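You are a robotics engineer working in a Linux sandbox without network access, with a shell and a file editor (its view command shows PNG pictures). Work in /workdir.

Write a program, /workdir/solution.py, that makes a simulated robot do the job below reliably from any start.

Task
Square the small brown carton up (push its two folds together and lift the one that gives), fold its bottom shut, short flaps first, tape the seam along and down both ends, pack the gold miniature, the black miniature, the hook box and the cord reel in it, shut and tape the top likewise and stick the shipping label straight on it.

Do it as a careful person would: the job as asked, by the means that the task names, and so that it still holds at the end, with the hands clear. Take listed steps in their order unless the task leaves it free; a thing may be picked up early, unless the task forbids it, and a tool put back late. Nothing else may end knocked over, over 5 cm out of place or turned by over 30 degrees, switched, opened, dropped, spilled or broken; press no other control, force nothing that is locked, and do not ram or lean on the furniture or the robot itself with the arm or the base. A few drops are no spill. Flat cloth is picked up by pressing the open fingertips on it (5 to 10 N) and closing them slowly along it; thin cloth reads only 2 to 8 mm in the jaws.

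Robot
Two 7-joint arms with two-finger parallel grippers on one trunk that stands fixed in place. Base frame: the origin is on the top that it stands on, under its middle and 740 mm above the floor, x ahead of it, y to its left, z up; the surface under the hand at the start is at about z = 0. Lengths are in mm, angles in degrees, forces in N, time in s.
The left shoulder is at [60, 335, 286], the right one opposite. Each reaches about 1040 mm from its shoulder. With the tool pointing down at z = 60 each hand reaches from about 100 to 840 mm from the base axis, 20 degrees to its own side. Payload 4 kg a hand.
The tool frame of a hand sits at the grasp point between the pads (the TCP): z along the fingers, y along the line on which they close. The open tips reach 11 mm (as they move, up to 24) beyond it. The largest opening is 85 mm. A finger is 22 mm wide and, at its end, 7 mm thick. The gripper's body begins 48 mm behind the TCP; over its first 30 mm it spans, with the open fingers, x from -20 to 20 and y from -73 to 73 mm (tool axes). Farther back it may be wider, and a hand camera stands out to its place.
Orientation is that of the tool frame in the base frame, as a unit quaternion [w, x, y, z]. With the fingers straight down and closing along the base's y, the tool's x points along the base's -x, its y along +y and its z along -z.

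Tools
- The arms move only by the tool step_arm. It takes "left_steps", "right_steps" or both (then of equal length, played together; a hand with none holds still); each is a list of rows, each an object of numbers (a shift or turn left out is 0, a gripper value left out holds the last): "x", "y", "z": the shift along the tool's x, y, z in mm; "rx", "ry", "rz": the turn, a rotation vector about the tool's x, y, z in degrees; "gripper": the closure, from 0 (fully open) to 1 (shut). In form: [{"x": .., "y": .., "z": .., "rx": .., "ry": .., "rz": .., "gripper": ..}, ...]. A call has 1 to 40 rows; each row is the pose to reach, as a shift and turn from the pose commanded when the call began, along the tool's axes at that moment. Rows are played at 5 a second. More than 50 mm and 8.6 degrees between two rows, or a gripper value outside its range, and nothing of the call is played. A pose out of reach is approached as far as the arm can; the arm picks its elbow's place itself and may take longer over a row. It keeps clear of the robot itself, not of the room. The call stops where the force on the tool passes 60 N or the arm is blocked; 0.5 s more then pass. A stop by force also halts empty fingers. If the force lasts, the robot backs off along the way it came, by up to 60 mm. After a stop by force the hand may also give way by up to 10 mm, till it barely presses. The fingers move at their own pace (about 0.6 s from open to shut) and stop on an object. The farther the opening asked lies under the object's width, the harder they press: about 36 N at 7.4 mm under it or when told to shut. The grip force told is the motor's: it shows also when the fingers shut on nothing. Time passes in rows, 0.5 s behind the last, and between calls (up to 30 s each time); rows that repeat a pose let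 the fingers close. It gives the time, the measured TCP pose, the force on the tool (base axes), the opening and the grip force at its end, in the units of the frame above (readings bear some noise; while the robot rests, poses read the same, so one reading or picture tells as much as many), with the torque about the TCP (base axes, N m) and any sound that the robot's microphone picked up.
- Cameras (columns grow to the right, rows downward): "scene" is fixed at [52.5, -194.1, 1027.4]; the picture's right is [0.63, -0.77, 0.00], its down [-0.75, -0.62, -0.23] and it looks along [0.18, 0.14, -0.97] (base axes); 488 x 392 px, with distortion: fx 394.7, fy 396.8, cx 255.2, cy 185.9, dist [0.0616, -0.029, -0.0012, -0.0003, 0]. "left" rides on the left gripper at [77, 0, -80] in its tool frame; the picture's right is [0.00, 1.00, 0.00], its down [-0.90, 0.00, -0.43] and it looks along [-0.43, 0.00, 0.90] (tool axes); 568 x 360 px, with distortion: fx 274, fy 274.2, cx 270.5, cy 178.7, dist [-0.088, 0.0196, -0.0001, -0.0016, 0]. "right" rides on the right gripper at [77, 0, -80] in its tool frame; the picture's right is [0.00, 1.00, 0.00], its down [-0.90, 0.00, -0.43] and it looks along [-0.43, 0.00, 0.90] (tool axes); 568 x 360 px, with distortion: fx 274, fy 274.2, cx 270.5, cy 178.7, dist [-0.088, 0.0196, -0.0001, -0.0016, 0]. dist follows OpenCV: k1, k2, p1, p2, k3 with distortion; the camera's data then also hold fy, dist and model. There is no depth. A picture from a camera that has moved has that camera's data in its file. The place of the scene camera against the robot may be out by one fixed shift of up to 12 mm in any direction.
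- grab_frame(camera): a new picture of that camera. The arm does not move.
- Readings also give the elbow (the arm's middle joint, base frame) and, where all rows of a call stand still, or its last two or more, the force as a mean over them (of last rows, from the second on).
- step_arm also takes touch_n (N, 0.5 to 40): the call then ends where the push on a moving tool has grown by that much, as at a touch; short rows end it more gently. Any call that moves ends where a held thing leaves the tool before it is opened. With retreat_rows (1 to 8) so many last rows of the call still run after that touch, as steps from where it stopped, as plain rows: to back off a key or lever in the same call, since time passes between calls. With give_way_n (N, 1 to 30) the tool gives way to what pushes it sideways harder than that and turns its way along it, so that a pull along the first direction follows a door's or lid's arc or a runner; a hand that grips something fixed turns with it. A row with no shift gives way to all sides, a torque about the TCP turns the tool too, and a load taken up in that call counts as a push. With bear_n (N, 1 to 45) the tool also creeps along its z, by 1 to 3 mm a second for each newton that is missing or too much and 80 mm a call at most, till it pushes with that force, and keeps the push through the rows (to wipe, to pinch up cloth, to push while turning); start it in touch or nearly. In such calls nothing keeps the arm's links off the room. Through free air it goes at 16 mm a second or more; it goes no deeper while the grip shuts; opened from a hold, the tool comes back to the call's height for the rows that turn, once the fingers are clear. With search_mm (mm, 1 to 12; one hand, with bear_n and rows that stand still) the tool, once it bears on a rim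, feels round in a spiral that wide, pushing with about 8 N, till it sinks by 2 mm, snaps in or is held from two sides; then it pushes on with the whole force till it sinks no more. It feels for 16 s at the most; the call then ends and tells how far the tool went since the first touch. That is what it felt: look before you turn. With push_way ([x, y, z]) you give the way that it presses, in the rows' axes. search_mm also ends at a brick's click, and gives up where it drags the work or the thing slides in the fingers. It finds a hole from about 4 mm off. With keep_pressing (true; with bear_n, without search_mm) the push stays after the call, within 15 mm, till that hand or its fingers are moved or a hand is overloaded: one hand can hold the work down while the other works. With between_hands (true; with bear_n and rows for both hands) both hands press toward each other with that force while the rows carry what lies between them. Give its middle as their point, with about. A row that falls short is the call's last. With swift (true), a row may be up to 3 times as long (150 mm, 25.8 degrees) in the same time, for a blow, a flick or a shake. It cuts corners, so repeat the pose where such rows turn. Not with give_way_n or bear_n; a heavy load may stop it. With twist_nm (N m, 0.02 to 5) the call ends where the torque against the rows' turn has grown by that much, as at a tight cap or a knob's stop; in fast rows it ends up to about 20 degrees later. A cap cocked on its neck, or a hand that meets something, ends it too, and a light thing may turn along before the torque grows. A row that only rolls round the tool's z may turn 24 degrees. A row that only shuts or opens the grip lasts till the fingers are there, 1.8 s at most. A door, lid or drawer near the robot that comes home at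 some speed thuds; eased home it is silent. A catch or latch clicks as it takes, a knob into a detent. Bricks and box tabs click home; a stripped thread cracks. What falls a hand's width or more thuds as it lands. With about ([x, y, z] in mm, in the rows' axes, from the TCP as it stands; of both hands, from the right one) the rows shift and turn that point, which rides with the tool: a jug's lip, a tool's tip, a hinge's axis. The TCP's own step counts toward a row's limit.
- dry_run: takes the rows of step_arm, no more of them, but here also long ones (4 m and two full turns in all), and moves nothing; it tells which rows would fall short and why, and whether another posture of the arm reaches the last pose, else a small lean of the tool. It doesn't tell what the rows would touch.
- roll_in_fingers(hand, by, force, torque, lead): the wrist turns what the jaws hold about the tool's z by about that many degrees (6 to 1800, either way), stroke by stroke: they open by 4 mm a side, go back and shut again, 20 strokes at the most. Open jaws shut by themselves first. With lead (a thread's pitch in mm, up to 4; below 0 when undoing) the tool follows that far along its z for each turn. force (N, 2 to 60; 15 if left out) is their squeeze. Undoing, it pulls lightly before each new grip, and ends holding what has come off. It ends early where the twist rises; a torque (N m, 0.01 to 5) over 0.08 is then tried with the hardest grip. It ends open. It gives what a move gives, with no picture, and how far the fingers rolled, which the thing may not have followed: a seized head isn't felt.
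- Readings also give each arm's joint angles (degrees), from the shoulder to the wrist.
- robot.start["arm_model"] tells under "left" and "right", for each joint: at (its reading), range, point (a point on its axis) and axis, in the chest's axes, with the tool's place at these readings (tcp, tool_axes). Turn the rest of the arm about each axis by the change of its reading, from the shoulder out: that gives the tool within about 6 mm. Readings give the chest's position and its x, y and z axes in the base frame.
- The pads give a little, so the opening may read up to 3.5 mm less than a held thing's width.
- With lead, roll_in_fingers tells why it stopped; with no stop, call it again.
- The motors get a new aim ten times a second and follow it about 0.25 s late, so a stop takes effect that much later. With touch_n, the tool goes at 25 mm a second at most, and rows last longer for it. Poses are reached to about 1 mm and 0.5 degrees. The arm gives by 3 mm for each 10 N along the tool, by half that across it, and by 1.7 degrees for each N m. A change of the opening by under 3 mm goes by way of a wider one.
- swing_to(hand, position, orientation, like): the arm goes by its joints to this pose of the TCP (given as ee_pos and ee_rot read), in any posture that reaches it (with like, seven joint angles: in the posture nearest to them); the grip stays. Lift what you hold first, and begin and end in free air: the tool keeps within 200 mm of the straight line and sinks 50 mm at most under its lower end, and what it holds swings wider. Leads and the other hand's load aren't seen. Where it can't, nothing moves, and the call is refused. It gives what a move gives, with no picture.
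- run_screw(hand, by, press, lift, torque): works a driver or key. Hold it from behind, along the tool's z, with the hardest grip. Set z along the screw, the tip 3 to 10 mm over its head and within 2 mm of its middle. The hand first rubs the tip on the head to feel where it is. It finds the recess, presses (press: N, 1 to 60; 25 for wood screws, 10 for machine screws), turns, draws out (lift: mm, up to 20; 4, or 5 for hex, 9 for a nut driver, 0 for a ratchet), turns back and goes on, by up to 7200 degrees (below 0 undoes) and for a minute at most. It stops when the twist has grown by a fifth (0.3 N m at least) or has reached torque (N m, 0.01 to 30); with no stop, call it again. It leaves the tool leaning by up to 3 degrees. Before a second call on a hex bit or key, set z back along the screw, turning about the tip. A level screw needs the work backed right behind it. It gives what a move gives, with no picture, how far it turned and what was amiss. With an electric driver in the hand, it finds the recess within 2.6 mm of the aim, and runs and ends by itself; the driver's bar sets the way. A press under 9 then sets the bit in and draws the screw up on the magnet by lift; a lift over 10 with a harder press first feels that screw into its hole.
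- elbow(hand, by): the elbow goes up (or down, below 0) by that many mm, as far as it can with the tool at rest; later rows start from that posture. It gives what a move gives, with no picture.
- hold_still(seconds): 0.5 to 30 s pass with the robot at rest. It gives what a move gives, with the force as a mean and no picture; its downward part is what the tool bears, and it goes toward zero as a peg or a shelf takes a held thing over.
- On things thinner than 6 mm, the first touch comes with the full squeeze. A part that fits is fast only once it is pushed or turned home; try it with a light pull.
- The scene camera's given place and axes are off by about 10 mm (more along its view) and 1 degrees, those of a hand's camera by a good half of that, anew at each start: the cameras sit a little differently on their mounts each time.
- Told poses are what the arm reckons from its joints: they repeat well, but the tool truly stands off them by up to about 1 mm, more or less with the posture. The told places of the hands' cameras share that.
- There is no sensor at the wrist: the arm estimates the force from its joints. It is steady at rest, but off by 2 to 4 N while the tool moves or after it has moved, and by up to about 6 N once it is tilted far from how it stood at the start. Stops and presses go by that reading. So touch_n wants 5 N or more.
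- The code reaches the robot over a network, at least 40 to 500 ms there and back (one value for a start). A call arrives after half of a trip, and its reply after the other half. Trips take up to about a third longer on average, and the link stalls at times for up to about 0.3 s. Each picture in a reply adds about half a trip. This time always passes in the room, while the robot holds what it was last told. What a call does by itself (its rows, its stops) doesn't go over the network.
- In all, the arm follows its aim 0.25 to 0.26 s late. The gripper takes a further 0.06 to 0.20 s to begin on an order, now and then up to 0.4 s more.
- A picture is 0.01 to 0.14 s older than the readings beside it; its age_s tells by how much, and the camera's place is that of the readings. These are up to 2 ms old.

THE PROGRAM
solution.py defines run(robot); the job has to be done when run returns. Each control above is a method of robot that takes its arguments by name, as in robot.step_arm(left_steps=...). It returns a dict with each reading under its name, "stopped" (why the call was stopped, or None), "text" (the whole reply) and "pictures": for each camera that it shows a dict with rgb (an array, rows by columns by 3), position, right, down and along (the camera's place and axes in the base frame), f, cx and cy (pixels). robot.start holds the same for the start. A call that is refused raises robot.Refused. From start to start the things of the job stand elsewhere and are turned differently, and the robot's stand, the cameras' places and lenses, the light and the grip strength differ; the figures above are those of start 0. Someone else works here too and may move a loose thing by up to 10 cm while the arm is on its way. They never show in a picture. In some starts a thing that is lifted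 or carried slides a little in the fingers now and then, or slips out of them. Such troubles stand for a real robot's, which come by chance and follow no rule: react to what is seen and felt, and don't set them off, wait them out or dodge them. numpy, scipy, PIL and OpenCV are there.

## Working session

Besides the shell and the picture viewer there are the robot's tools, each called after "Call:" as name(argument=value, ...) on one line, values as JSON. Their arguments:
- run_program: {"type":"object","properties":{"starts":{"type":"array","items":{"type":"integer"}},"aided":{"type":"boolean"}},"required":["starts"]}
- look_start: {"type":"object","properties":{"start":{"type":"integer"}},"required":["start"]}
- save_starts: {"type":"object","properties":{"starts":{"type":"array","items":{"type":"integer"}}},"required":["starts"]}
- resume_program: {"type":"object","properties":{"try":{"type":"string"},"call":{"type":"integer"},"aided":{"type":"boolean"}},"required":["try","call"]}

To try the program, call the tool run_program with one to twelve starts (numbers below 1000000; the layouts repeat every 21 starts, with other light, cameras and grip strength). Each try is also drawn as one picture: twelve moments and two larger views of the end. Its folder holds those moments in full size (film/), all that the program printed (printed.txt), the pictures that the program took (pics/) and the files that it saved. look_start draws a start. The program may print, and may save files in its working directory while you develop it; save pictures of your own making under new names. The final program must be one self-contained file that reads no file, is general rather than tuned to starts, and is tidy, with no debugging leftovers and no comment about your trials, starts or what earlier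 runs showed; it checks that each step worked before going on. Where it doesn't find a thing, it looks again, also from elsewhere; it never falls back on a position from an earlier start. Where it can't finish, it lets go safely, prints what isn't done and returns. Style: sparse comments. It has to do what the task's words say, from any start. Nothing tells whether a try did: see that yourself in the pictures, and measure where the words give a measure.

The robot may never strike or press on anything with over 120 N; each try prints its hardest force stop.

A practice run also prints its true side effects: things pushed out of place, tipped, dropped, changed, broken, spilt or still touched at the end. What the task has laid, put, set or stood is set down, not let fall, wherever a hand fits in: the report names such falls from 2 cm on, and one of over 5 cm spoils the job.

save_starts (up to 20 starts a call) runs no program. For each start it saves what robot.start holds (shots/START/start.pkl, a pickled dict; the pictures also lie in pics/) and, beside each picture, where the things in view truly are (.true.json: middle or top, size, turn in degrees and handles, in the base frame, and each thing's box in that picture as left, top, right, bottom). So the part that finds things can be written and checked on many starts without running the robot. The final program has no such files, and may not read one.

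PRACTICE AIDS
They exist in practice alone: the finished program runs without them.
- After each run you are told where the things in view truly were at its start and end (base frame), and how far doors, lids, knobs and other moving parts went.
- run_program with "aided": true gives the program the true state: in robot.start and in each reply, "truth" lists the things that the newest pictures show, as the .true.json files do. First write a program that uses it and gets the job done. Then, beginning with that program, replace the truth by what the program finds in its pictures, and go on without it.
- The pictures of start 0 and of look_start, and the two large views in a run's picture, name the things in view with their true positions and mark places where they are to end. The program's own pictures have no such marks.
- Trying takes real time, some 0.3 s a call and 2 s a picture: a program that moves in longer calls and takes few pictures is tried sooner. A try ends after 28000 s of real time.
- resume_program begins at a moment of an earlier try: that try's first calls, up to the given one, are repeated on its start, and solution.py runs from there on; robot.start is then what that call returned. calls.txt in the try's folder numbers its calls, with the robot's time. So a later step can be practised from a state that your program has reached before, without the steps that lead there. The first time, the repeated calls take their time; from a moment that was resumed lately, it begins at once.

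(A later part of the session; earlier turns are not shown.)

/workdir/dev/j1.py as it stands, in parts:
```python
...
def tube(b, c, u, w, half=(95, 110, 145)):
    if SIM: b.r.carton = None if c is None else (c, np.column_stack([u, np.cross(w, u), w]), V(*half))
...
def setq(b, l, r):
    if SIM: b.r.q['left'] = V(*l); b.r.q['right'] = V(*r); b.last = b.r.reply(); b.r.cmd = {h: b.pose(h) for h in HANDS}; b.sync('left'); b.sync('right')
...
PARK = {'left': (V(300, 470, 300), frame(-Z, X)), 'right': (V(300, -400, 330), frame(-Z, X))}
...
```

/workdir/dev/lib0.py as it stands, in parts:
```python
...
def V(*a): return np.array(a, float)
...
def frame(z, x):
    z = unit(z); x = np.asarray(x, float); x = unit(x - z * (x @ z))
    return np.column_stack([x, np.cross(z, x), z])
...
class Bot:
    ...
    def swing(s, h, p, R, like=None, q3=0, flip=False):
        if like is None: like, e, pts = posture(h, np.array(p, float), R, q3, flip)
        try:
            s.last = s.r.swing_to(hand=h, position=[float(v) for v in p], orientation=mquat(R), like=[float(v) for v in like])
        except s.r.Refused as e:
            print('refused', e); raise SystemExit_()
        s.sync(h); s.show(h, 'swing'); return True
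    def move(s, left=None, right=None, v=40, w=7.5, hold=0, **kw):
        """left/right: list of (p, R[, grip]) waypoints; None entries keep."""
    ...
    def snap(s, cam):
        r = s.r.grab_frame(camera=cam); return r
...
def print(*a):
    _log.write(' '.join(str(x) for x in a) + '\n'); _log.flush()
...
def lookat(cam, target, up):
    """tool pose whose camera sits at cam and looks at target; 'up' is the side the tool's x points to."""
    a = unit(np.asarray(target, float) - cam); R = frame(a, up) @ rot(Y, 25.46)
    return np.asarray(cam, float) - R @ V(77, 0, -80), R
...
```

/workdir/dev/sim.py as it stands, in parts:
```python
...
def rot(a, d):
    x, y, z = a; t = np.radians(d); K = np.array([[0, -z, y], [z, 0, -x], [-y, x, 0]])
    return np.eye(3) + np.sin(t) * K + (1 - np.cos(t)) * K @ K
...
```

Call:
resume_program(try="038_start8", call=215, aided=true)

```text
start 8: the program ran to its end; ended at 696 s after 38 calls; force stops 0; side effects: none; picture: runs/039_start8/film.png
truly, at the start (base frame, mm): gold miniature middle [143.0, 219.0, 51.0], turned 89.0 degrees; small brown carton inside top [70.0, -71.0, 99.0], turned -90.0 degrees; black miniature middle [208.0, 217.0, 51.0], turned 89.0 degrees; hook box middle [356.0, 213.0, 24.0], turned 89.0 degrees; cord reel middle [277.0, 215.0, 30.0], turned 89.0 degrees; shipping label middle [339.0, -346.0, 75.0], turned -90.0 degrees; carton leaflet middle [540.0, -166.0, 133.0], turned -90.0 degrees; label feeder middle [365.0, -346.0, 38.0], turned -90.0 degrees; small brown carton front top flap middle [214.0, -71.0, 2.0], turned to 0.0 degrees (shut 90.0, open 0.0); small brown carton left top flap middle [210.0, -56.0, 9.0], turned to 0.0 degrees (shut 90.0, open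 0.0); small brown carton back top flap middle [214.0, -261.0, 12.0], turned to 0.0 degrees (shut 90.0, open 0.0); order board middle [253.0, 216.0, 6.0], turned 89.0 degrees; blue team shirt middle [654.0, 221.0, 31.0], its own corners (two of the hem, then the upper outer ends) [[686.0, 232.0, 9.0], [660.0, 239.0, 1.0], [596.0, 307.0, 1.0], [681.0, 121.0, 2.0]], the middle of its top edge [610.0, 204.0, 2.0], 21% lying open; small brown carton left wall middle [115.0, -56.0, 9.0], turned to 2.0 degrees (shut 90.0, open 0.0); small brown carton back wall middle [115.0, -261.0, 12.0], turned to 178.0 degrees (shut 90.0, open 0.0)
truly, at the end (base frame, mm): small brown carton middle [148.0, -100.0, 52.0], turned 89.0 degrees; shipping label middle [339.0, -346.0, 75.0], turned -90.0 degrees; small brown carton right top flap middle [246.0, -36.0, 99.0], turned to 90.0 degrees (shut 90.0, open 0.0); small brown carton left top flap middle [243.0, -163.0, 99.0], turned to 90.0 degrees (shut 90.0, open 0.0); small brown carton right wall middle [246.0, 12.0, 52.0], turned to 88.9 degrees (shut 90.0, open 0.0); small brown carton left wall middle [243.0, -211.0, 52.0], turned to 88.9 degrees (shut 90.0, open 0.0); small brown carton back top flap middle [293.0, -99.0, 103.0], turned to 90.1 degrees (shut 90.0, open 0.0); small brown carton front top flap middle [196.0, -101.0, 103.0], turned to 90.2 degrees (shut 90.0, open 0.0); small brown carton back wall middle [341.0, -100.0, 52.0], turned to 91.1 degrees (shut 90.0, open 0.0); label feeder middle [365.0, -346.0, 38.0], turned -90.0 degrees; order board middle [253.0, 216.0, 6.0], turned 89.0 degrees; red tape gun middle [131.0, -480.0, 29.0], turned 5.0 degrees; carton leaflet middle [540.0, -166.0, 133.0], turned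 -90.0 degrees
truly, parts that move: small brown carton front top flap turns from 90 (shut) to 0 (open) degrees: 0 at the start, 0 to 90.2 on the way, 90.2 at the end; small brown carton left top flap turns from 90 (shut) to 0 (open) degrees: 0 at the start, 0 to 94.2 on the way, 90 at the end; small brown carton back top flap turns from 90 (shut) to 0 (open) degrees: 0 at the start, -5.4 to 90.3 on the way, 90.1 at the end; small brown carton left wall turns from 90 (shut) to 0 (open) degrees: 2 at the start, 2 to 88.9 on the way, 88.9 at the end; small brown carton back wall turns from 90 (shut) to 0 (open) degrees: 178 at the start, 91.1 to 178 on the way, 91.1 at the end; small brown carton left bottom flap turns from 90 (shut) to 0 (open) degrees: 89.8 at the start, 89.7 to 89.8 on the way, 89.8 at the end; small brown carton right top flap turns from 90 (shut) to 0 (open) degrees: 0.1 at the start, 0.1 to 95.2 on the way, 90 at the end; small brown carton right wall turns from 90 (shut) to 0 (open) degrees: 88.9 at the start, 88.9 to 88.9 on the way, 88.9 at the end
```

```bash
cd /workdir; ls runs/039_start8 runs/039_start8/pics; cat dev/log.sh; bash dev/log.sh 150 | tail -60
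```

```text
runs/039_start8:
calls.txt
film
film.png
log.txt
pics
printed.txt
solution.py

runs/039_start8/pics:
273_left.json
273_left.png
312_left.json
312_left.png
314_right.json
314_right.png
#!/bin/bash
d=$(ls -d /workdir/runs/* | tail -1); echo $d; ls $d/pics/ | grep png | tr '\n' ' '; echo; cat $d/log.txt | sed 's/  */ /g; s/\[ /[/g; s/ \]/]/g; s/(left hand)//; s/(right hand)//; s/the force on the tool changed.*/TOUCH/' | cut -c1-${1:-220}
/workdir/runs/039_start8
273_left.png 312_left.png 314_right.png 
== fetch
 580.9 swing r p [250. -450.6 329.8] d [0. 0. 0.] F [0.4 0. 0.7] w 0.0 q [-30 -12 2 112 1 79 32] 
 588.0 swing r p [80. -502.3 188.8] d [0. 0. 0.] F [1.6 -0.4 0.7] w 0.0 q [-162 22 -33 134 -22 63 149] 
 590.2 move r p [80.4 -502.2 29.6] d [0.7 0.3 0.6] F [0.1 -0.2 0.4] w 55.1 q [-155 54 -25 138 -18 28 156] 
 592.1 move r p [79.9 -502.6 29.6] d [0.2 -0.1 0.6] F [0.7 -1.2 4.9] w 21.8 q [-155 54 -25 138 -18 28 156] 
 594.1 move r p [79.1 -502.6 189.1] d [-0.6 -0.1 0.1] F [1.8 -0.6 -3.2] w 21.8 q [-163 21 -33 134 -22 63 149] 
 601.7 swing r p [249.6 -450.3 330.2] d [0. 0. 0.] F [-0.7 0.4 -4.6] w 21.8 q [-34 -12 0 112 0 79 33] 
== tape
 605.6 move r p [335.5 19.9 398.2] d [0.5 -0.1 -1.8] F [-1.1 0.9 -5.] w 21.8 q [25 24 -44 66 17 96 -66] 
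 608.8 swing r p [247. 69.9 331.6] d [0. 0. 0.] F [-2.2 -0.1 -4.7] w 21.8 q [22 41 -41 69 -16 97 -56] 
 610.3 move l p [245.3 -151.9 118.1] d [0.6 0.7 2.3] F [-2.6 2.5 13.] w 85.5 q [82 30 6 116 54 15 -84] 
 610.3 move r p [246.1 44.7 249.1] d [-0.4 -0. -0.2] F [-1.4 0. -4.] w 21.8 q [18 44 -40 81 -14 85 -48] 
 611.5 move r p [245.8 34. 249.2] d [-0.5 0.3 -0.1] F [-1.5 1. -3.] w 21.8 q [17 43 -40 83 -14 85 -47] 
 613.3 move r p [246.2 25.6 249.9] d [0. 1.9 0.6] F [-2.3 4.5 -4.1] w 21.8 q [15 42 -40 85 -14 84 -45] 
 615.6 move r p [246.3 26.1 299.] d [0.1 0.4 0.7] F [-1.9 3.1 -2.9] w 21.8 q [15 39 -41 80 -16 91 -48] 
 619.6 move r p [245.5 -22.6 312.1] d [0.1 0.4 3.9] F [-0.7 2.5 6.5] w 21.8 q [7 34 -42 87 -18 91 -41] 
 T bB=90 bT=90 bW=91 body [147.0, -100.0, 52.0] yaw 89.0 tilt 90 fB=90 fT=90 lB=90 lT=90 lW=89 rT=90
 621.3 move l p [144.1 -162.1 187.2] d [-0.6 0.5 -2.6] F [-0.1 -1.7 1.2] w 85.1 q [89 22 -5 111 44 34 -83] 
 T bT=90 body [147.0, -100.0, 52.0] yaw 89.0 tilt 90 fB=90 fT=90 lB=90 lT=90 lW=89 rB=90 rT=90 rW=89
 623.8 move l p [161.4 106.8 225.] d [-3.3 -20.6 -4.8] F [-2.4 -2.1 1.8] w 85.1 q [72 -19 -12 145 26 33 -59] 
 T bT=90 bW=91 body [147.0, -100.0, 52.0] yaw 89.0 tilt 90 fB=90 fT=90 lT=90 rB=90 rT=90 rW=89
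 632.4 move r p [239.4 -322.6 262.2] d [-0.7 -0.4 0.2] F [-2.6 -1.3 3.9] w 21.8 q [-52 41 -43 106 -7 98 25] 
 633.1 move r p [239.4 -322.4 262.4] d [-0.7 -0.2 0.4] F [-2.2 -1.5 3.9] w 21.8 q [-52 41 -43 106 -7 98 25] 
 T bT=90 body [147.0, -100.0, 52.0] yaw 89.0 tilt 90 fT=90 lT=90 lW=89 rB=90 rT=90 rW=89
 638.4 swing l p [189.3 -44.1 221.2] d [0. 0. 0.] F [-1.6 -0.3 1.] w 85.1 q [64 8 -1 118 -11 40 -148] 
 640.2 move l p [188.9 -43.9 141.1] d [-0.1 0.2 -0.] F [-0.4 -0.3 3.9] w 0.0 q [62 17 -4 126 -16 22 -142] 
 642.1 move l p [188.7 -44.9 129.8] d [-0.3 -0.8 6.7] F [-2.4 3.5 18.2] w 0.0 q [62 19 -4 127 -16 20 -141] 
 648.5 move r p [237.6 -395.9 198.1] d [-1.2 -0.1 -1.6] F [-2.1 -3.8 -1.3] w 21.8 q [-60 60 -40 99 2 102 41] 
 650.5 move r p [237.5 -397.5 186.7] d [-1.4 -5.7 2.] F [-1.3 -17.3 7.3] w 21.8 q [-59 62 -39 98 2 102 42] 
 652.6 move r p [237.4 -394.1 150.] d [-1.5 -2.3 -0.7] F [-2.8 -10.7 -0.1] w 21.8 q [-58 66 -38 98 5 98 42] 
 T bB=90 bT=90 bW=91 body [148.0, -100.0, 52.0] yaw 89.0 tilt 90 fB=90 fT=90 lT=90 rB=90 rT=90 rW=89
 655.0 move r p [238.9 -321.8 221.7] d [-1.2 -0.6 -1.1] F [-1.2 -5. -2.8] w 22.6 q [-45 39 -40 109 -2 90 18] 
 656.4 move r p [239.2 -299.8 234.5] d [-1.3 -1.2 -0.3] F [-1.9 -6.5 -2.7] w 22.6 q [-40 34 -39 110 -4 90 10] 
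 659.1 move r p [237.7 -397.9 264.] d [-1.1 -0.3 -1.5] F [-1.5 -0.1 -3.4] w 22.6 q [-55 40 -39 100 1 104 28] 
 660.7 move l p [218.2 56.6 243.] d [-0.8 0.7 -0.1] F [-0.5 -2.1 1.8] w 85.1 q [53 -4 3 126 -15 45 -130] 
== stow
 663.8 swing r p [250. -450.3 330.5] d [0. 0. 0.] F [0.3 0. -3.9] w 21.8 q [-32 -11 0 112 0 80 33] 
 672.4 swing r p [79.3 -501.9 188.9] d [0. 0. 0.] F [0.5 -0.7 -2.4] w 21.8 q [-162 21 -32 134 -22 63 150] 
 674.1 move r p [80. -502.3 49.1] d [0.3 0.2 0.1] F [1.1 -0.7 -2.7] w 21.8 q [-155 50 -26 138 -19 32 156] 
 675.9 move r p [80.6 -502.4 29.6] d [0.9 0.1 0.6] F [1.7 -0.7 -2.1] w 21.8 q [-155 54 -25 138 -18 28 157] 
 677.6 move r p [80.6 -502.3 29.6] d [0.9 0.2 0.6] F [0.9 -0.8 1.7] w 55.9 q [-155 54 -25 138 -18 28 157] 
 679.6 move r p [79.9 -502.5 189.1] d [0.2 -0. 0.1] F [1.4 -0.2 1.4] w 55.9 q [-162 22 -33 134 -22 63 150] 
 686.6 swing r p [249.5 -449.8 330.5] d [0. 0. 0.] F [-0.3 -0.4 -0.1] w 55.9 q [-32 -12 1 112 0 79 32] 
 688.0 swing l p [244. 45.4 207.7] d [0. 0. 0.] F [-0.7 2.3 1.1] w 85.1 q [55 8 1 118 -4 49 -141] 
 695.6 swing r p [243.8 -246.4 208.3] d [0. 0. 0.] F [-0.3 0.1 -0.2] w 55.9 q [12 -9 -3 135 -7 52 -101] 
```

```bash
cd /workdir; cat dev/mont.py; python3 dev/mont.py m0.png 2 1 runs/039_start8/pics/312_left.png runs/039_start8/pics/314_right.png
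```

```text
import sys, cv2, numpy as np, glob, os
# usage: mont.py out cols scale [flip] files...
out, cols, sc = sys.argv[1], int(sys.argv[2]), float(sys.argv[3])
fs = sys.argv[4:]; flip = fs[0] == 'flip'
if flip: fs = fs[1:]
ims = []
for f in fs:
    im = cv2.imread(f)
    if flip and 'scene' not in f: im = im[::-1, ::-1]
    im = cv2.resize(im, None, fx=sc, fy=sc, interpolation=cv2.INTER_CUBIC if sc > 1 else cv2.INTER_AREA)
    cv2.putText(im, os.path.basename(f)[:-4], (4, 16), 0, 0.5, (0, 255, 255), 1)
    ims.append(im)
H = max(i.shape[0] for i in ims); W = max(i.shape[1] for i in ims)
rows = -(-len(ims) // cols)
M = np.zeros((H * rows, W * cols, 3), np.uint8)
for k, im in enumerate(ims):
    r, c = divmod(k, cols); M[r * H:r * H + im.shape[0], c * W:c * W + im.shape[1]] = im
cv2.imwrite(out, M)
```

View /workdir/m0.png

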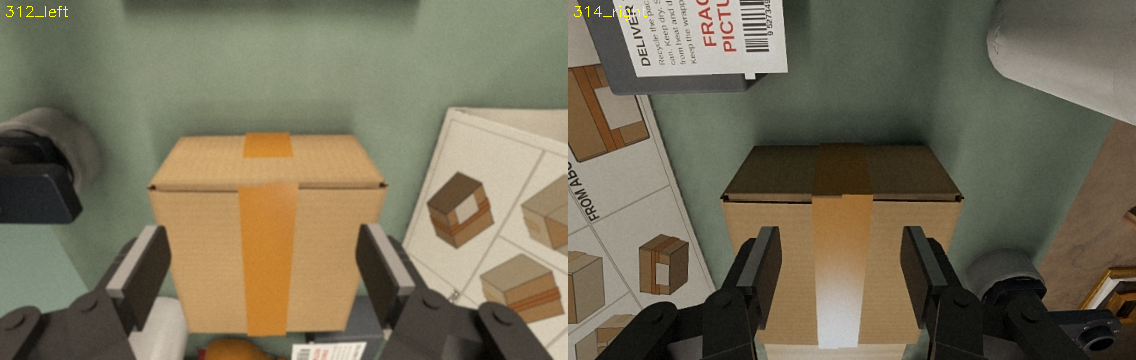

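```bash
cd /workdir; python3 -c "
import cv2,numpy as np
a=cv2.imread('runs/039_start8/pics/312_left.png')[115:225,190:350]
b=cv2.imread('runs/039_start8/pics/314_right.png')[125:235,195:355]
b=np.clip(b*1.8,0,255).astype(np.uint8)
cv2.imwrite('m0.png',cv2.resize(np.hstack([a,b])[::-1,::-1],None,fx=3.5,fy=3.5,interpolation=cv2.INTER_CUBIC))"
```

```text
(no output)
```

View /workdir/m0.png

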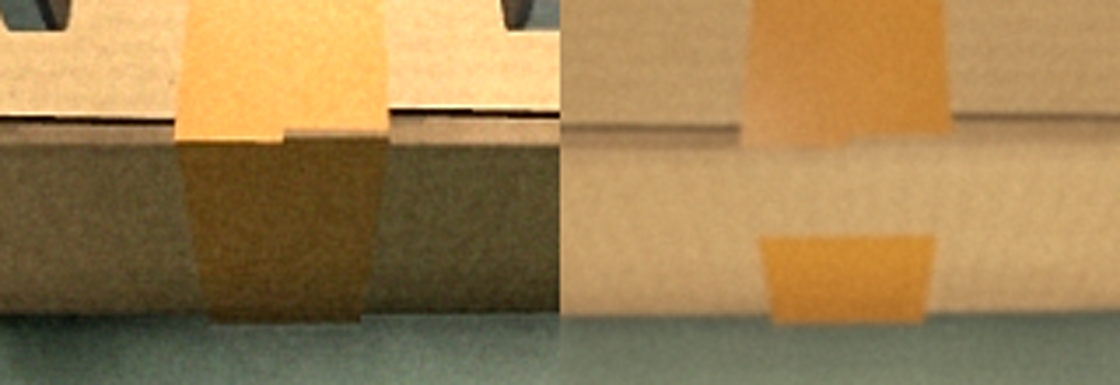

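```bash
cd /workdir; cat dev/sim.py; cat dev/lay.py; cat dev/cam.py; tail -5 runs/039_start8/calls.txt | cut -c1-150; ls runs/00[2-6]*/pics | head -60
```

```text
"""offline kinematic stand-in for the robot: min-norm IK + clearance report."""
import numpy as np, pickle, sys
from scipy.spatial.transform import Rotation as Rot
sys.path.insert(0, '/workdir/dev')
from lay import layout
X, Y, Z = np.eye(3)
def rot(a, d):
    x, y, z = a; t = np.radians(d); K = np.array([[0, -z, y], [z, 0, -x], [-y, x, 0]])
    return np.eye(3) + np.sin(t) * K + (1 - np.cos(t)) * K @ K
def rv(R):
    v = np.array([R[2, 1] - R[1, 2], R[0, 2] - R[2, 0], R[1, 0] - R[0, 1]]) / 2; s = np.linalg.norm(v); c = (np.trace(R) - 1) / 2
    if c < -0.9: return Rot.from_matrix(R).as_rotvec()
    return v * (np.arctan2(s, c) / s if s > 1e-9 else 1)
def rm(v):
    a = np.linalg.norm(v); return rot(v / a, np.degrees(a)) if a > 1e-9 else np.eye(3)
JP = np.array([[60, 330, 157.6], [60, 335.4, 285.9], [60, 341.8, 496.3], [60, 335.4, 706.6], [60, 329, 915], [60, 328.8, 1021], [60, 328.7, 1188.4], [60, 328.7, 1330.5]])
JA = np.array([-Z, Y, Z, Y, Z, Y, Z])
LO = np.array([-175, -126, -175, 2, -175, -117, -175.]); HI = np.array([175, 126, 175, 145, 175, 117, 175.])
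def fk(h, q):
    m = np.array([1, 1 if h == 'left' else -1, 1]); P = JP * m; A = JA * m * m[1]
    R = np.eye(3); p = P[0]; pts = []; axes = []
    for j in range(7):
        pts.append(p); axes.append(R @ A[j]); R = R @ rot(A[j], q[j]); p = p + R @ (P[j + 1] - P[j])
    return p, R @ np.diag([-1., -1, 1]), np.array(pts), np.array(axes)
def track(h, q, pt, Rt, its=3):
    for it in range(its):
        p1, R1, pts, ax = fk(h, q)
        e = np.r_[(pt - p1) / 300, rv(Rt @ R1.T)]
        if np.abs(e).max() < 3e-4: break
        J = np.vstack([np.cross(ax, p1 - pts).T / 300, ax.T])
        dq = J.T @ np.linalg.solve(J @ J.T + 2e-4 * np.eye(6), e)
        q = q + np.degrees(dq * min(1, 0.3 / np.abs(dq).max()))
    return q
def spheres(h, q, w):
    p, R, pts, ax = fk(h, q); r = np.interp(w, [0, 20, 45, 65, 85], [24, 23.7, 21.5, 17.5, 11]); k = 43 + w * 0.12
    S = [(x, s * (w / 2 + 4), z, 5.5, 0) for s in (-1, 1) for x in (-6, 6) for z in (r - 5, r - 18, r - 32)]
    S += [(0, s * (w / 2 + 12), r - 48, 14, 1) for s in (-1, 1)] + [(0, y, -65, 20, 1) for y in (-k, -k / 2, 0, k / 2, k)]
    S += [(0, 0, -105, 40, 2), (0, 0, -135, 42, 2), (80, 0, -88, 19, 3), (55, 0, -105, 16, 3), (42, 20, -152, 25, 4), (42, -20, -152, 25, 4)]
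    S += [(0, 0, z, 42, 5) for z in (-180, -225, -270)] + [(0, 0, -309, 50, 5)]
    S = np.array(S); S[:, :3] = p + S[:, :3] @ R.T
    A = [np.r_[pts[5] + (pts[3] - pts[5]) * t, 44, 6] for t in np.linspace(.15, .85, 6)] + [np.r_[pts[3], 58, 7]]
    A += [np.r_[pts[3] + (pts[1] - pts[3]) * t, 46, 8] for t in np.linspace(.12, .88, 7)]
    A += [np.r_[pts[1][:2], z, 48, 9] for z in (286, 230, 175, 120, 70)]
    return np.vstack([S, A])
PART = 'finger knuckle body camera bump wrist forearm elbow upper column'.split()
def dbox(P, c, R, half):
    d = np.abs((P - c) @ R) - half
    return np.linalg.norm(np.maximum(d, 0), axis=1) + np.minimum(d.max(1), 0)
def dseg(P, a, b):
    t = np.clip((P - a) @ (b - a) / ((b - a) @ (b - a)), 0, 1); return np.linalg.norm(P - a - t[:, None] * (b - a), axis=1)
class Refused(Exception): pass
class Fake:
    Refused = Refused
    def __init__(s, i, verbose=True):
        s.start = pickle.load(open(f'/workdir/shots/{i}/start.pkl', 'rb')); s.L = L = layout(i); L.setdefault('red tape gun', dict(name='red tape gun', centre=[130, -481, 29], size=[307, 125, 58], yaw=5)); s.start['truth'] = list(L.values())
        s.q = {h: np.array(s.start[h + '_joint angles'], float) for h in ('left', 'right')}; s.w = {'left': 85., 'right': 85.}
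        s.cmd = {h: fk(h, s.q[h])[:2] for h in s.q}; s.t = 0; s.verbose = verbose; s.worst = {}; s.tag = ''
        s.obs = {'table': lambda P: P[:, 2], 'rwall': lambda P: P[:, 1] + 700, 'bwall': lambda P: 750 - P[:, 0],
                 'cabinet': lambda P: dbox(P, np.array([700, 500, 900.]), np.eye(3), np.array([170, 400, 300.])),
                 'mast': lambda P: np.minimum(np.minimum(dseg(P, np.zeros(3), 60 * Z) - 52, dbox(P, np.array([20, 0, 100.]), np.eye(3), np.array([60, 45, 12.]))), dseg(P, 100 * Z, np.array([-165, 0, 900.])) - 24)}
        for n, t in L.items():
            if n in ('shipping label', 'label feeder', 'gold miniature', 'black miniature', 'hook box', 'cord reel', 'order board', 'red tape gun'):
                s.obs[n] = lambda P, t=t: dbox(P, np.array(t['centre']), rot(Z, t['yaw']), np.array(t['size']) / 2)
        t = L['carton leaflet']
        def leaf(P, t=t):
            Q = (P - np.r_[t['centre'][:2], 0]) @ rot(Z, t['yaw'])
            d = np.c_[np.abs(Q[:, 0]) - 210, (np.abs(Q[:, 1]) * 265 + Q[:, 2] * 96 - 96 * 265) / 282, Q[:, 2] - 265]
            return np.linalg.norm(np.maximum(d, 0), axis=1) + np.minimum(d.max(1), 0)
        s.obs['leaflet'] = leaf; s.carton = None; s.load = {}; s.path = []
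    def note(s, k, v):
        if v < s.now.get(k, 1e9): s.now[k] = v
    def check(s, hands):
        S = {h: spheres(h, s.q[h], s.w[h]) for h in s.q}
        for h, (pts) in s.load.items():
            p, R = fk(h, s.q[h])[:2]; S[h] = np.vstack([S[h], np.c_[p + pts[:, :3] @ R.T, pts[:, 3], np.zeros(len(pts))]])
        for h in hands:
            A = S[h]; A = A[A[:, 4] < 9]
            for n, f in s.obs.items():
                d = f(A[:, :3]) - A[:, 3]
                if n == 'table': d[A[:, 4] == 0] += 99
                i = d.argmin(); s.note(f'{h[0]}.{PART[int(A[i, 4])]}/{n}', d[i])
            if s.carton is not None:
                B = A[A[:, 4] > 0]; d = dbox(B[:, :3], *s.carton) - B[:, 3]; i = d.argmin(); s.note(f'{h[0]}.{PART[int(B[i, 4])]}/carton', d[i] + 10)
            B = A[A[:, 4] <= 5]; C = S[h][S[h][:, 4] >= 8]
            d = np.linalg.norm(B[:, None, :3] - C[None, :, :3], axis=2) - B[:, 3:4] - C[:, 3]; s.note(f'{h[0]}.self', d.min() - 10)
            m = np.minimum(s.q[h] - LO, HI - s.q[h]); s.note(f'{h[0]}.q{m.argmin() + 1}', m.min() + 17)
            s.note(f'{h[0]}.short', 21 - np.linalg.norm(fk(h, s.q[h])[0] - s.aim[h]) / 2)
        A, B = S['left'], S['right']; d = np.linalg.norm(A[:, None, :3] - B[None, :, :3], axis=2) - A[:, 3:4] - B[:, 3]
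        i, j = np.unravel_index(d.argmin(), d.shape); s.note(f'arms {PART[int(A[i, 4])]}/{PART[int(B[j, 4])]}', d.min() - 5)
    def reply(s, hands=(), what=''):
        r = {'stopped': None, 'text': '', 'time': s.t, 'pictures': {}, 'truth': s.start['truth']}
        for h in s.q:
            p, R, pts, _ = fk(h, s.q[h]); x, y, z, w = Rot.from_matrix(R).as_quat()
            r.update({h + '_ee_pos': p, h + '_ee_rot': [w, x, y, z], h + '_force': [0, 0, 0], h + '_torque': [0, 0, 0], h + '_grip_width': s.w[h], h + '_grip_force': 0, h + '_joint angles': s.q[h].copy(), h + '_elbow': pts[3]})
        if hands:
            bad = {k: v for k, v in s.now.items() if v < 20}
            for k, v in bad.items(): s.worst[s.tag, k] = min(v, s.worst.get((s.tag, k), 99))
            if s.verbose: print(f'{s.t:6.1f} {s.tag} {what}', *[f"{h[0]}{np.round(s.q[h]).astype(int).tolist()}".replace(' ', '') for h in hands], *[f'{k}={v:.0f}' for k, v in bad.items()])
        return r
    def step_arm(s, left_steps=None, right_steps=None, **kw):
        rows = {h: x for h, x in (('left', left_steps), ('right', right_steps)) if x}; s.now = {}; base = dict(s.cmd); s.aim = {}
        n = len(next(iter(rows.values()))); assert n <= 40
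        for i in range(n):
            for h in rows:
                r = rows[h][i]; p0, R0 = base[h]
                p = p0 + R0 @ [r.get(k, 0) for k in 'xyz']; R = R0 @ rm(np.radians([r.get(k, 0) for k in ('rx', 'ry', 'rz')]))
                a = np.degrees(rv(s.cmd[h][1].T @ R))
                assert np.linalg.norm(p - s.cmd[h][0]) <= 50 and (np.linalg.norm(a) <= 8.6 or (np.hypot(*a[:2]) < .01 and abs(a[2]) <= 24)), 'row too long'
                s.q[h] = track(h, s.q[h], p, R, 5); s.cmd[h] = p, R; s.aim[h] = p
                if 'gripper' in r: s.w[h] = 85 * (1 - r['gripper'])
            s.check(list(rows)); s.t += 0.2
        s.t += 0.7
        return s.reply(list(rows))
    def swing_to(s, hand, position, orientation, like=None):
        w, x, y, z = orientation; R = Rot.from_quat([x, y, z, w]).as_matrix(); p = np.array(position); s.now = {}
        q1 = track(hand, np.array(like if like is not None else s.q[hand], float), p, R, 40); q0 = s.q[hand]; s.aim = {}
        for k in np.linspace(0, 1, 15):
            s.q[hand] = q0 + (q1 - q0) * k; s.aim[hand] = p if k == 1 else fk(hand, s.q[hand])[0]; s.check([hand])
        s.cmd[hand] = p, R; s.t += 1 + np.abs(q1 - q0).max() / 20
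        return s.reply([hand], 'swing')
    def grab_frame(s, camera): return {'pictures': {}, 'truth': s.start['truth'], 'time': s.t}
    def hold_still(s, seconds): s.t += seconds; return s.reply()
if __name__ == '__main__':
    import os; src = open(sys.argv[1]).read(); os.chdir('/tmp')
    for i in map(int, sys.argv[2:]):
        g = {'SIM': True}; exec(src, g); f = Fake(i, len(sys.argv) == 3); g['run'](f)
        if not f.verbose: print(i, f'{f.t:.0f}s', *[f'{t}:{k}={v:.0f}' for (t, k), v in f.worst.items() if v < 12])
import json, numpy as np, cv2
def layout(i):
    d={}
    for c in ('scene','left','right'):
        for t in json.load(open(f'/workdir/shots/{i}/pics/000_{c}.true.json'))['things']: d[t['name']]=t
    return d
def rect(c,sz,yaw):
    a=np.radians(yaw);u=np.array([np.cos(a),np.sin(a)]);v=np.array([-u[1],u[0]])
    return np.array([np.array(c[:2])+u*sz[0]/2*i+v*sz[1]/2*j for i,j in((1,1),(1,-1),(-1,-1),(-1,1))])
def carton(d):
    t=d['small brown carton inside'];a=np.radians(t['yaw']);u=np.array([np.cos(a),np.sin(a)]);v=np.array([-u[1],u[0]])
    return np.array(t['top'][:2])+v*45+u*95,t['yaw']
if __name__=='__main__':
    ims=[]
    for i in range(20):
        d=layout(i); im=np.full((300,460,3),255,np.uint8)
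        P=lambda p:np.round(np.c_[(420-np.atleast_2d(p)[:,1])*.42,(620-np.atleast_2d(p)[:,0])*.42]).astype(np.int32)
        for g in range(-600,700,100):
            cv2.polylines(im,[P([[g,-700],[g,500]]),P([[-100,g],[700,g]])],False,(235,235,235) if g else (200,200,200))
        for n in ('order board','carton leaflet','label feeder','gold miniature','black miniature','red tape gun'):
            if n in d: cv2.polylines(im,[P(rect(d[n]['centre'],d[n]['size'],d[n]['yaw']))],True,(0,0,0))
        c,y=carton(d); cv2.polylines(im,[P(rect(c,(410,291),y))],True,(0,100,200),2)
        for p in ((0,0),(60,330),(60,-330)): cv2.circle(im,tuple(P(p)[0].tolist()),21,(200,0,0),1)
        cv2.putText(im,str(i),(5,20),0,.7,(0,0,255),2); ims.append(im)
    cv2.imwrite('/workdir/a.png',np.vstack([np.hstack(ims[r*4:r*4+4]) for r in range(5)]))
import json, numpy as np, cv2
def load(f):
    d=json.load(open(f.replace('.png','.json'))); d['rgb']=cv2.imread(f)[:,:,::-1].copy(); return d
def proj(c,P):
    P=np.asarray(P,float); R=np.array([c['right'],c['down'],c['along']]); q=(P-np.array(c['position']))@R.T
    x=q[...,0]/q[...,2]; y=q[...,1]/q[...,2]; k1,k2,p1,p2,k3=c['dist']; r=x*x+y*y; s=1+r*(k1+r*(k2+r*k3))
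    return np.stack([c['f']*(x*s+2*p1*x*y+p2*(r+2*x*x))+c['cx'], c['fy']*(y*s+p1*(r+2*y*y)+2*p2*x*y)+c['cy']],-1)
def rect(c,o,ex,ey,w,h,s):
    i,j=np.meshgrid((np.arange(w)-w/2)/s,(np.arange(h)-h/2)/s)
    uv=proj(c,np.array(o)+i[...,None]*ex+j[...,None]*ey).astype(np.float32)
    return cv2.remap(c['rgb'],uv[...,0],uv[...,1],cv2.INTER_CUBIC)
249 686.6 s swing_to
250 688.0 s swing_to
251 688.0 s grab_frame
252 695.6 s swing_to
253 695.6 s grab_frame
runs/002_start8/pics:
000_left.json
000_left.png
000_right.json
000_right.png
000_scene.json
000_scene.png
002_right.json
002_right.png
005_right.json
005_right.png
007_right.json
007_right.png
010_right.json
010_right.png
013_right.json
013_right.png
015_right.json
015_right.png
017_right.json
017_right.png
020_right.json
020_right.png
023_left.json
023_left.png
025_left.json
025_left.png
026_scene.json
026_scene.png

runs/003_start8/pics:
000_left.json
000_left.png
000_right.json
000_right.png
000_scene.json
000_scene.png
005_scene.json
005_scene.png
008_scene.json
008_scene.png
010_scene.json
010_scene.png
012_scene.json
012_scene.png
014_scene.json
014_scene.png
015_right.json
015_right.png

runs/004_start8/pics:
000_left.json
000_left.png
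000_right.json
000_right.png
000_scene.json
000_scene.png
008_scene.json
008_scene.png
014_scene.json
```

```bash
cd /workdir; cat dev/lib0.py dev/j1.py > solution.py; cat >> solution.py <<'EOF'
def pinch(P, h, p, side=1):
    z = rot(Z, h) @ rot(Y, p) @ X
    R = frame(z, side * np.cross(z, Z))
    return np.asarray(P, float) - 24 * z, R
def lab(r): print('   L', [(t['centre'], t['yaw'], t.get('tilt'), t.get('size')) for t in r['truth'] if t['name'] == 'shipping label'])
def job(robot, b):
    setq(b, [55,8,1,118,-4,49,-141], [12,-9,-3,135,-7,52,-101])
    c = V(244, -100.5, 0); tube(b, c + 50 * Z, X, Z, (98, 114, 50))
    b.swing('left', *lookat(V(300, -130, 260), V(495, -150, 130), Z + X)); b.snap('left')
    b.swing('left', *lookat(V(230, -170, 230), V(310, -346, 75), Z + V(.4, -1, 0))); b.snap('left')
    P = V(293, -346, 75); h = 52; p = 15; sd = 1
    A = pinch(P - 45 * rot(Z, h) @ X + 8 * Z, h, p, sd)
    b.swing('right', V(250, -450, 330), frame(-Z, X))
    b.swing('right', A[0] + 120 * Z, A[1])
    b.move(right=A + (0.65,), v=20, hold=1); b.snap('right')
    b.move(right=pinch(P, h, p, sd), v=8, hold=1); lab(b.snap('left'))
    b.move(right=(None, None, 1), hold=3); lab(b.snap('left'))
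    for d in (V(-5, 0, 10), V(-10, 0, 30), V(-10, 0, 60), V(-10, 0, 100), V(-10, 0, 160)):
        b.move(right=pinch(P + d, h, p, sd), v=5, hold=2); lab(b.snap('left'))
EOF
python3 dev/sim.py solution.py 8
```

```text
   8.8  swing l[90,57,0,105,-88,-81,14] arms finger/finger=7 arms knuckle/knuckle=-20 arms knuckle/finger=-4
  13.8  swing l[75,57,0,135,-8,-88,0] arms knuckle/finger=3 arms finger/finger=18
  21.5  swing r[-33,-12,0,112,0,79,33]
  25.3  swing r[-89,41,0,134,-38,79,87] r.wrist/rwall=6
  27.6   r[-89,63,0,130,-42,65,99] r.wrist/rwall=15 r.finger/shipping label=15 r.knuckle/red tape gun=-17 r.elbow/rwall=-63
  29.7   r[-87,67,-5,135,-50,57,104] r.elbow/rwall=-74 r.finger/shipping label=6 r.finger/label feeder=9 r.knuckle/red tape gun=-25
  31.2   r[-87,67,-5,135,-50,57,104] r.elbow/rwall=-74 r.finger/shipping label=-5 r.finger/label feeder=6 r.knuckle/red tape gun=-22
  32.9   r[-87,65,-4,136,-48,58,103] r.elbow/rwall=-72 r.finger/shipping label=-5 r.finger/label feeder=8 r.knuckle/red tape gun=-18
  35.0   r[-88,61,-3,137,-47,60,101] r.elbow/rwall=-66 r.finger/shipping label=6 r.finger/label feeder=15 r.knuckle/red tape gun=-8
  37.3   r[-88,55,-3,138,-46,63,98] r.elbow/rwall=-53 r.knuckle/red tape gun=13
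  40.0   r[-87,47,-3,140,-44,69,93] r.elbow/rwall=-29
  43.5   r[-88,34,-4,139,-42,78,84] r.elbow/rwall=10
```

```bash
cd /workdir; cat dev/lib0.py dev/j1.py > solution.py; cat >> solution.py <<'EOF'
def pinch(P, yaw, p, h=-30):
    Q = rot(Z, yaw) @ rot(Y, p) @ rot(Z, h); R = frame(Q[:, 0], -Q[:, 1])
    return np.asarray(P, float) - 24 * R[:, 2], R
def lab(r): print('   L', [(t['centre'], t['yaw'], t.get('tilt'), t.get('size')) for t in r['truth'] if t['name'] == 'shipping label'])
def job(robot, b):
    setq(b, [55,8,1,118,-4,49,-141], [12,-9,-3,135,-7,52,-101])
    c = V(244, -100.5, 0); tube(b, c + 50 * Z, X, Z, (98, 114, 50))
    b.swing('left', *PARK['left'])
    b.swing('right', *lookat(V(350, -130, 270), V(495, -150, 140), Z + X)); b.snap('right')
    b.swing('right', *lookat(V(330, -346, 260), V(330, -346, 75), X)); b.snap('right')
    b.swing('right', *lookat(V(330, -490, 170), V(320, -346, 100), Y + Z)); b.snap('right')
    P = V(291, -346, 78); p = 45
    A = pinch(P + V(-22, 0, 6), 0, p)
    b.swing('left', V(260, -100, 330), A[1])
    b.move(left=[(A[0] + 120 * Z, A[1], 0.7), A], v=25, hold=1); lab(b.snap('right'))
    b.move(left=pinch(P, 0, p), v=5, hold=1); lab(b.snap('right'))
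    b.move(left=(None, None, 1), hold=3); lab(b.snap('right'))
    for d in (V(-5, 0, 10), V(-10, 0, 30), V(-10, 0, 60), V(-10, 0, 100), V(-10, 0, 140)):
        b.move(left=pinch(P + d, 0, p), v=5, hold=2); lab(b.snap('right'))
EOF
python3 dev/sim.py solution.py 8
```

```text
   9.6  swing l[-31,-3,0,111,0,72,31]
  17.0  swing r[77,49,0,149,-78,-77,-14] r.knuckle/carton=-8 r.q4=13
  22.4  swing r[-10,-8,0,157,-33,8,42] r.q4=5
  29.8  swing r[-55,74,0,92,-33,101,170] r.finger/shipping label=-5 r.finger/label feeder=-16 r.q4=5 r.wrist/rwall=-69 r.body/red tape gun=14
  36.7  swing l[88,3,0,123,73,38,-40]
  40.8   l[93,52,6,94,94,34,-71] l.finger/shipping label=17 arms bump/column=8
  42.7   l[91,52,7,94,97,32,-73] l.finger/shipping label=3 l.finger/label feeder=11 arms bump/column=13
  44.2   l[91,52,7,94,97,32,-73] l.finger/shipping label=-4 l.finger/label feeder=9
  45.9   l[92,51,7,94,95,32,-71] l.finger/shipping label=-1 l.finger/label feeder=12
  48.0   l[92,49,6,93,91,33,-66] l.finger/shipping label=10 arms bump/column=20
  50.3   l[91,46,5,93,87,34,-60] arms bump/column=19
  53.0   l[90,42,3,92,80,35,-51] arms bump/column=19
  55.7   l[88,38,0,89,74,38,-42] arms bump/column=19 arms camera/upper=20
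```

```bash
cd /workdir; python3 - <<'EOF'
s=open('solution.py').read()
a=s.index("    b.swing('right', *lookat(V(350, -130, 270)"); e=s.index("    P = V(291")
s=s[:a]+"""    b.swing('right', V(430, -150, 230), frame(V(.55, 0, -.83), -X)); b.snap('right')
    b.swing('right', V(330, -346, 200), frame(-Z, -Y)); b.snap('right')
    b.swing('right', V(380, -470, 190), frame(V(-.15, .3, -.9), V(.3, -1, 0))); b.snap('right')
"""+s[e:]
s=s.replace("h=-30","h=-35")
open('solution.py','w').write(s)
EOF
python3 dev/sim.py solution.py 8
```

```text
   9.6  swing l[-31,-3,0,111,0,72,31]
  20.5  swing r[42,6,0,128,49,29,98]
  30.8  swing r[-4,3,0,125,0,51,-86]
  34.3  swing r[-33,26,0,100,-11,72,-36]
  41.1  swing l[85,1,0,128,83,32,-48]
  45.2   l[89,51,1,99,112,36,-86] l.finger/shipping label=16 arms bump/upper=17 arms bump/column=18
  47.1   l[86,52,2,99,115,35,-88] l.finger/shipping label=3 l.finger/label feeder=10
  48.6   l[86,52,2,99,115,35,-88] l.finger/shipping label=-5 l.finger/label feeder=8
  50.3   l[87,51,2,99,113,35,-86] l.finger/shipping label=-2 l.finger/label feeder=11
  52.4   l[88,48,2,99,109,34,-82] l.finger/shipping label=9
  54.7   l[88,45,3,98,104,33,-75]
  57.4   l[88,41,3,97,96,32,-65]
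  60.1   l[87,37,1,95,87,32,-54]
```

Call:
resume_program(try="039_start8", call=253, aided=true)

```text
start 8: the program ran to its end; ended at 717 s after 10 calls; force stops 0; side effects: none; picture: runs/040_start8/film.png
truly, at the start (base frame, mm): gold miniature middle [143.0, 219.0, 51.0], turned 89.0 degrees; small brown carton inside top [70.0, -71.0, 99.0], turned -90.0 degrees; black miniature middle [208.0, 217.0, 51.0], turned 89.0 degrees; hook box middle [356.0, 213.0, 24.0], turned 89.0 degrees; cord reel middle [277.0, 215.0, 30.0], turned 89.0 degrees; shipping label middle [339.0, -346.0, 75.0], turned -90.0 degrees; carton leaflet middle [540.0, -166.0, 133.0], turned -90.0 degrees; label feeder middle [365.0, -346.0, 38.0], turned -90.0 degrees; small brown carton front top flap middle [214.0, -71.0, 2.0], turned to 0.0 degrees (shut 90.0, open 0.0); small brown carton left top flap middle [210.0, -56.0, 9.0], turned to 0.0 degrees (shut 90.0, open 0.0); small brown carton back top flap middle [214.0, -261.0, 12.0], turned to 0.0 degrees (shut 90.0, open 0.0); order board middle [253.0, 216.0, 6.0], turned 89.0 degrees; blue team shirt middle [654.0, 221.0, 31.0], its own corners (two of the hem, then the upper outer ends) [[686.0, 232.0, 9.0], [660.0, 239.0, 1.0], [596.0, 307.0, 1.0], [681.0, 121.0, 2.0]], the middle of its top edge [610.0, 204.0, 2.0], 21% lying open; small brown carton left wall middle [115.0, -56.0, 9.0], turned to 2.0 degrees (shut 90.0, open 0.0); small brown carton back wall middle [115.0, -261.0, 12.0], turned to 178.0 degrees (shut 90.0, open 0.0)
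truly, at the end (base frame, mm): small brown carton middle [103.0, -103.0, 52.0], turned 89.0 degrees; hook box middle [200.0, -46.0, 20.0], turned 90.0 degrees; cord reel middle [202.0, -47.0, 52.0], turned 90.0 degrees; shipping label middle [339.0, -346.0, 75.0], turned -90.0 degrees; label feeder middle [365.0, -346.0, 38.0], turned -90.0 degrees; small brown carton left top flap middle [198.0, -166.0, 100.0], turned to 88.5 degrees (shut 90.0, open 0.0); small brown carton left wall middle [199.0, -214.0, 52.0], turned to 88.9 degrees (shut 90.0, open 0.0); small brown carton back top flap middle [260.0, -101.0, 135.0], turned to 48.9 degrees (shut 90.0, open 0.0); small brown carton front top flap middle [141.0, -103.0, 132.0], turned to 52.6 degrees (shut 90.0, open 0.0); red tape gun middle [130.0, -481.0, 29.0], turned 5.0 degrees; small brown carton back wall middle [297.0, -101.0, 52.0], turned to 91.1 degrees (shut 90.0, open 0.0); small brown carton right top flap middle [201.0, -38.0, 101.0], turned to 88.4 degrees (shut 90.0, open 0.0); carton leaflet middle [540.0, -166.0, 133.0], turned -90.0 degrees; small brown carton right wall middle [201.0, 10.0, 52.0], turned to 88.9 degrees (shut 90.0, open 0.0)
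truly, parts that move: small brown carton front top flap turns from 90 (shut) to 0 (open) degrees: 0 at the start, 0 to 90.2 on the way, 52.6 at the end; small brown carton left top flap turns from 90 (shut) to 0 (open) degrees: 0 at the start, 0 to 90 on the way, 88.5 at the end; small brown carton back top flap turns from 90 (shut) to 0 (open) degrees: 0 at the start, 0 to 90.1 on the way, 48.9 at the end; small brown carton left wall turns from 90 (shut) to 0 (open) degrees: 2 at the start, 2 to 88.9 on the way, 88.9 at the end; small brown carton back wall turns from 90 (shut) to 0 (open) degrees: 178 at the start, 91.1 to 178 on the way, 91.1 at the end; small brown carton right top flap turns from 90 (shut) to 0 (open) degrees: 89.7 at the start, 88.4 to 90 on the way, 88.4 at the end; small brown carton right wall turns from 90 (shut) to 0 (open) degrees: 88.9 at the start, 88.9 to 88.9 on the way, 88.9 at the end; small brown carton right bottom flap turns from 90 (shut) to 0 (open) degrees: 89.8 at the start, 89.8 to 89.8 on the way, 89.8 at the end
```

```bash
cd /workdir; bash dev/log.sh 170; cat runs/040_start8/printed.txt | head; ls runs/040_start8/film; wc -l runs/03[4-9]*/calls.txt runs/040*/calls.txt; diff <(cut -c1-60 runs/039_start8/calls.txt) <(cut -c1-60 runs/040_start8/calls.txt) | head -20
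```

```text
/workdir/runs/040_start8
315_right.png 319_right.png 321_right.png 323_right.png 326_scene.png 
 684.6 swing l p [300.1 470.1 300.5] d [0. 0. 0.] F [1.8 -0.9 1.1] w 85.1 q [-23 -3 7 111 0 72 30] 
 695.4 swing r p [429.5 -150.4 230.] d [0. 0. 0.] F [0.1 -0.4 0.2] w 55.1 q [38 6 -5 128 50 30 97] 
 705.5 swing r p [330.2 -346.5 200.] d [0. 0. 0.] F [-0.4 0.6 0.1] w 55.1 q [4 3 7 126 0 51 -86] 
 708.8 swing r p [380. -470.2 190.4] d [0. 0. 0.] F [-0.7 0.8 1.] w 55.1 q [-33 26 0 100 -11 72 -36] 
 714.4 swing l p [259.7 -100.4 329.7] d [0. 0. 0.] F [-2.2 -0.9 2.5] w 85.1 q [70 2 -16 127 84 33 -49] 
 717.2 move l p [254.7 -316.3 225.4] d [-0.4 15.9 127.5] F [-3.7 0. 0.7] w 25.5 q [78 37 -15 99 95 42 -59] 
SHORT 25.9, 0.1, 100.0, -10.8, 72.3, -36.2]
right_elbow: [210.9, -434.0, 664.2]
left joints allow a turn about the tool's z of: [0.0, -110.0]
chest position: [-0.1, -0.0, 285.9]
chest axes: [[1.0, 0.0, 0.0], [0.0, 1.0, 0.0], [0.0, 0.0, 1.0]]
hardest press of base, trunk or arm so far: 70 N
stops so far: 4
ABORT
00_574s.png
01_574s.png
02_606s.png
03_606s.png
04_643s.png
05_643s.png
06_685s.png
07_685s.png
08_717s.png
09_717s.png
10_717s.png
11_717s.png
  136 runs/034_start8/calls.txt
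  172 runs/035_start8/calls.txt
  181 runs/036_start8/calls.txt
  186 runs/037_start8/calls.txt
  215 runs/038_start8/calls.txt
  253 runs/039_start8/calls.txt
  263 runs/040_start8/calls.txt
 1406 total
217,253c217,263
< 217 588.0 s swing_to
< 218 590.2 s step_arm
< 219 592.1 s step_arm
< 220 594.1 s step_arm
< 221 601.7 s swing_to
< 222 605.6 s step_arm
< 223 608.8 s swing_to
< 224 610.3 s step_arm
< 225 611.5 s step_arm
< 226 613.3 s step_arm
< 227 615.6 s step_arm
< 228 619.6 s step_arm
< 229 621.3 s step_arm
< 230 623.8 s step_arm
< 231 632.4 s step_arm
< 232 633.1 s step_arm
< 233 638.4 s swing_to
< 234 640.2 s step_arm
< 235 642.1 s step_arm
```

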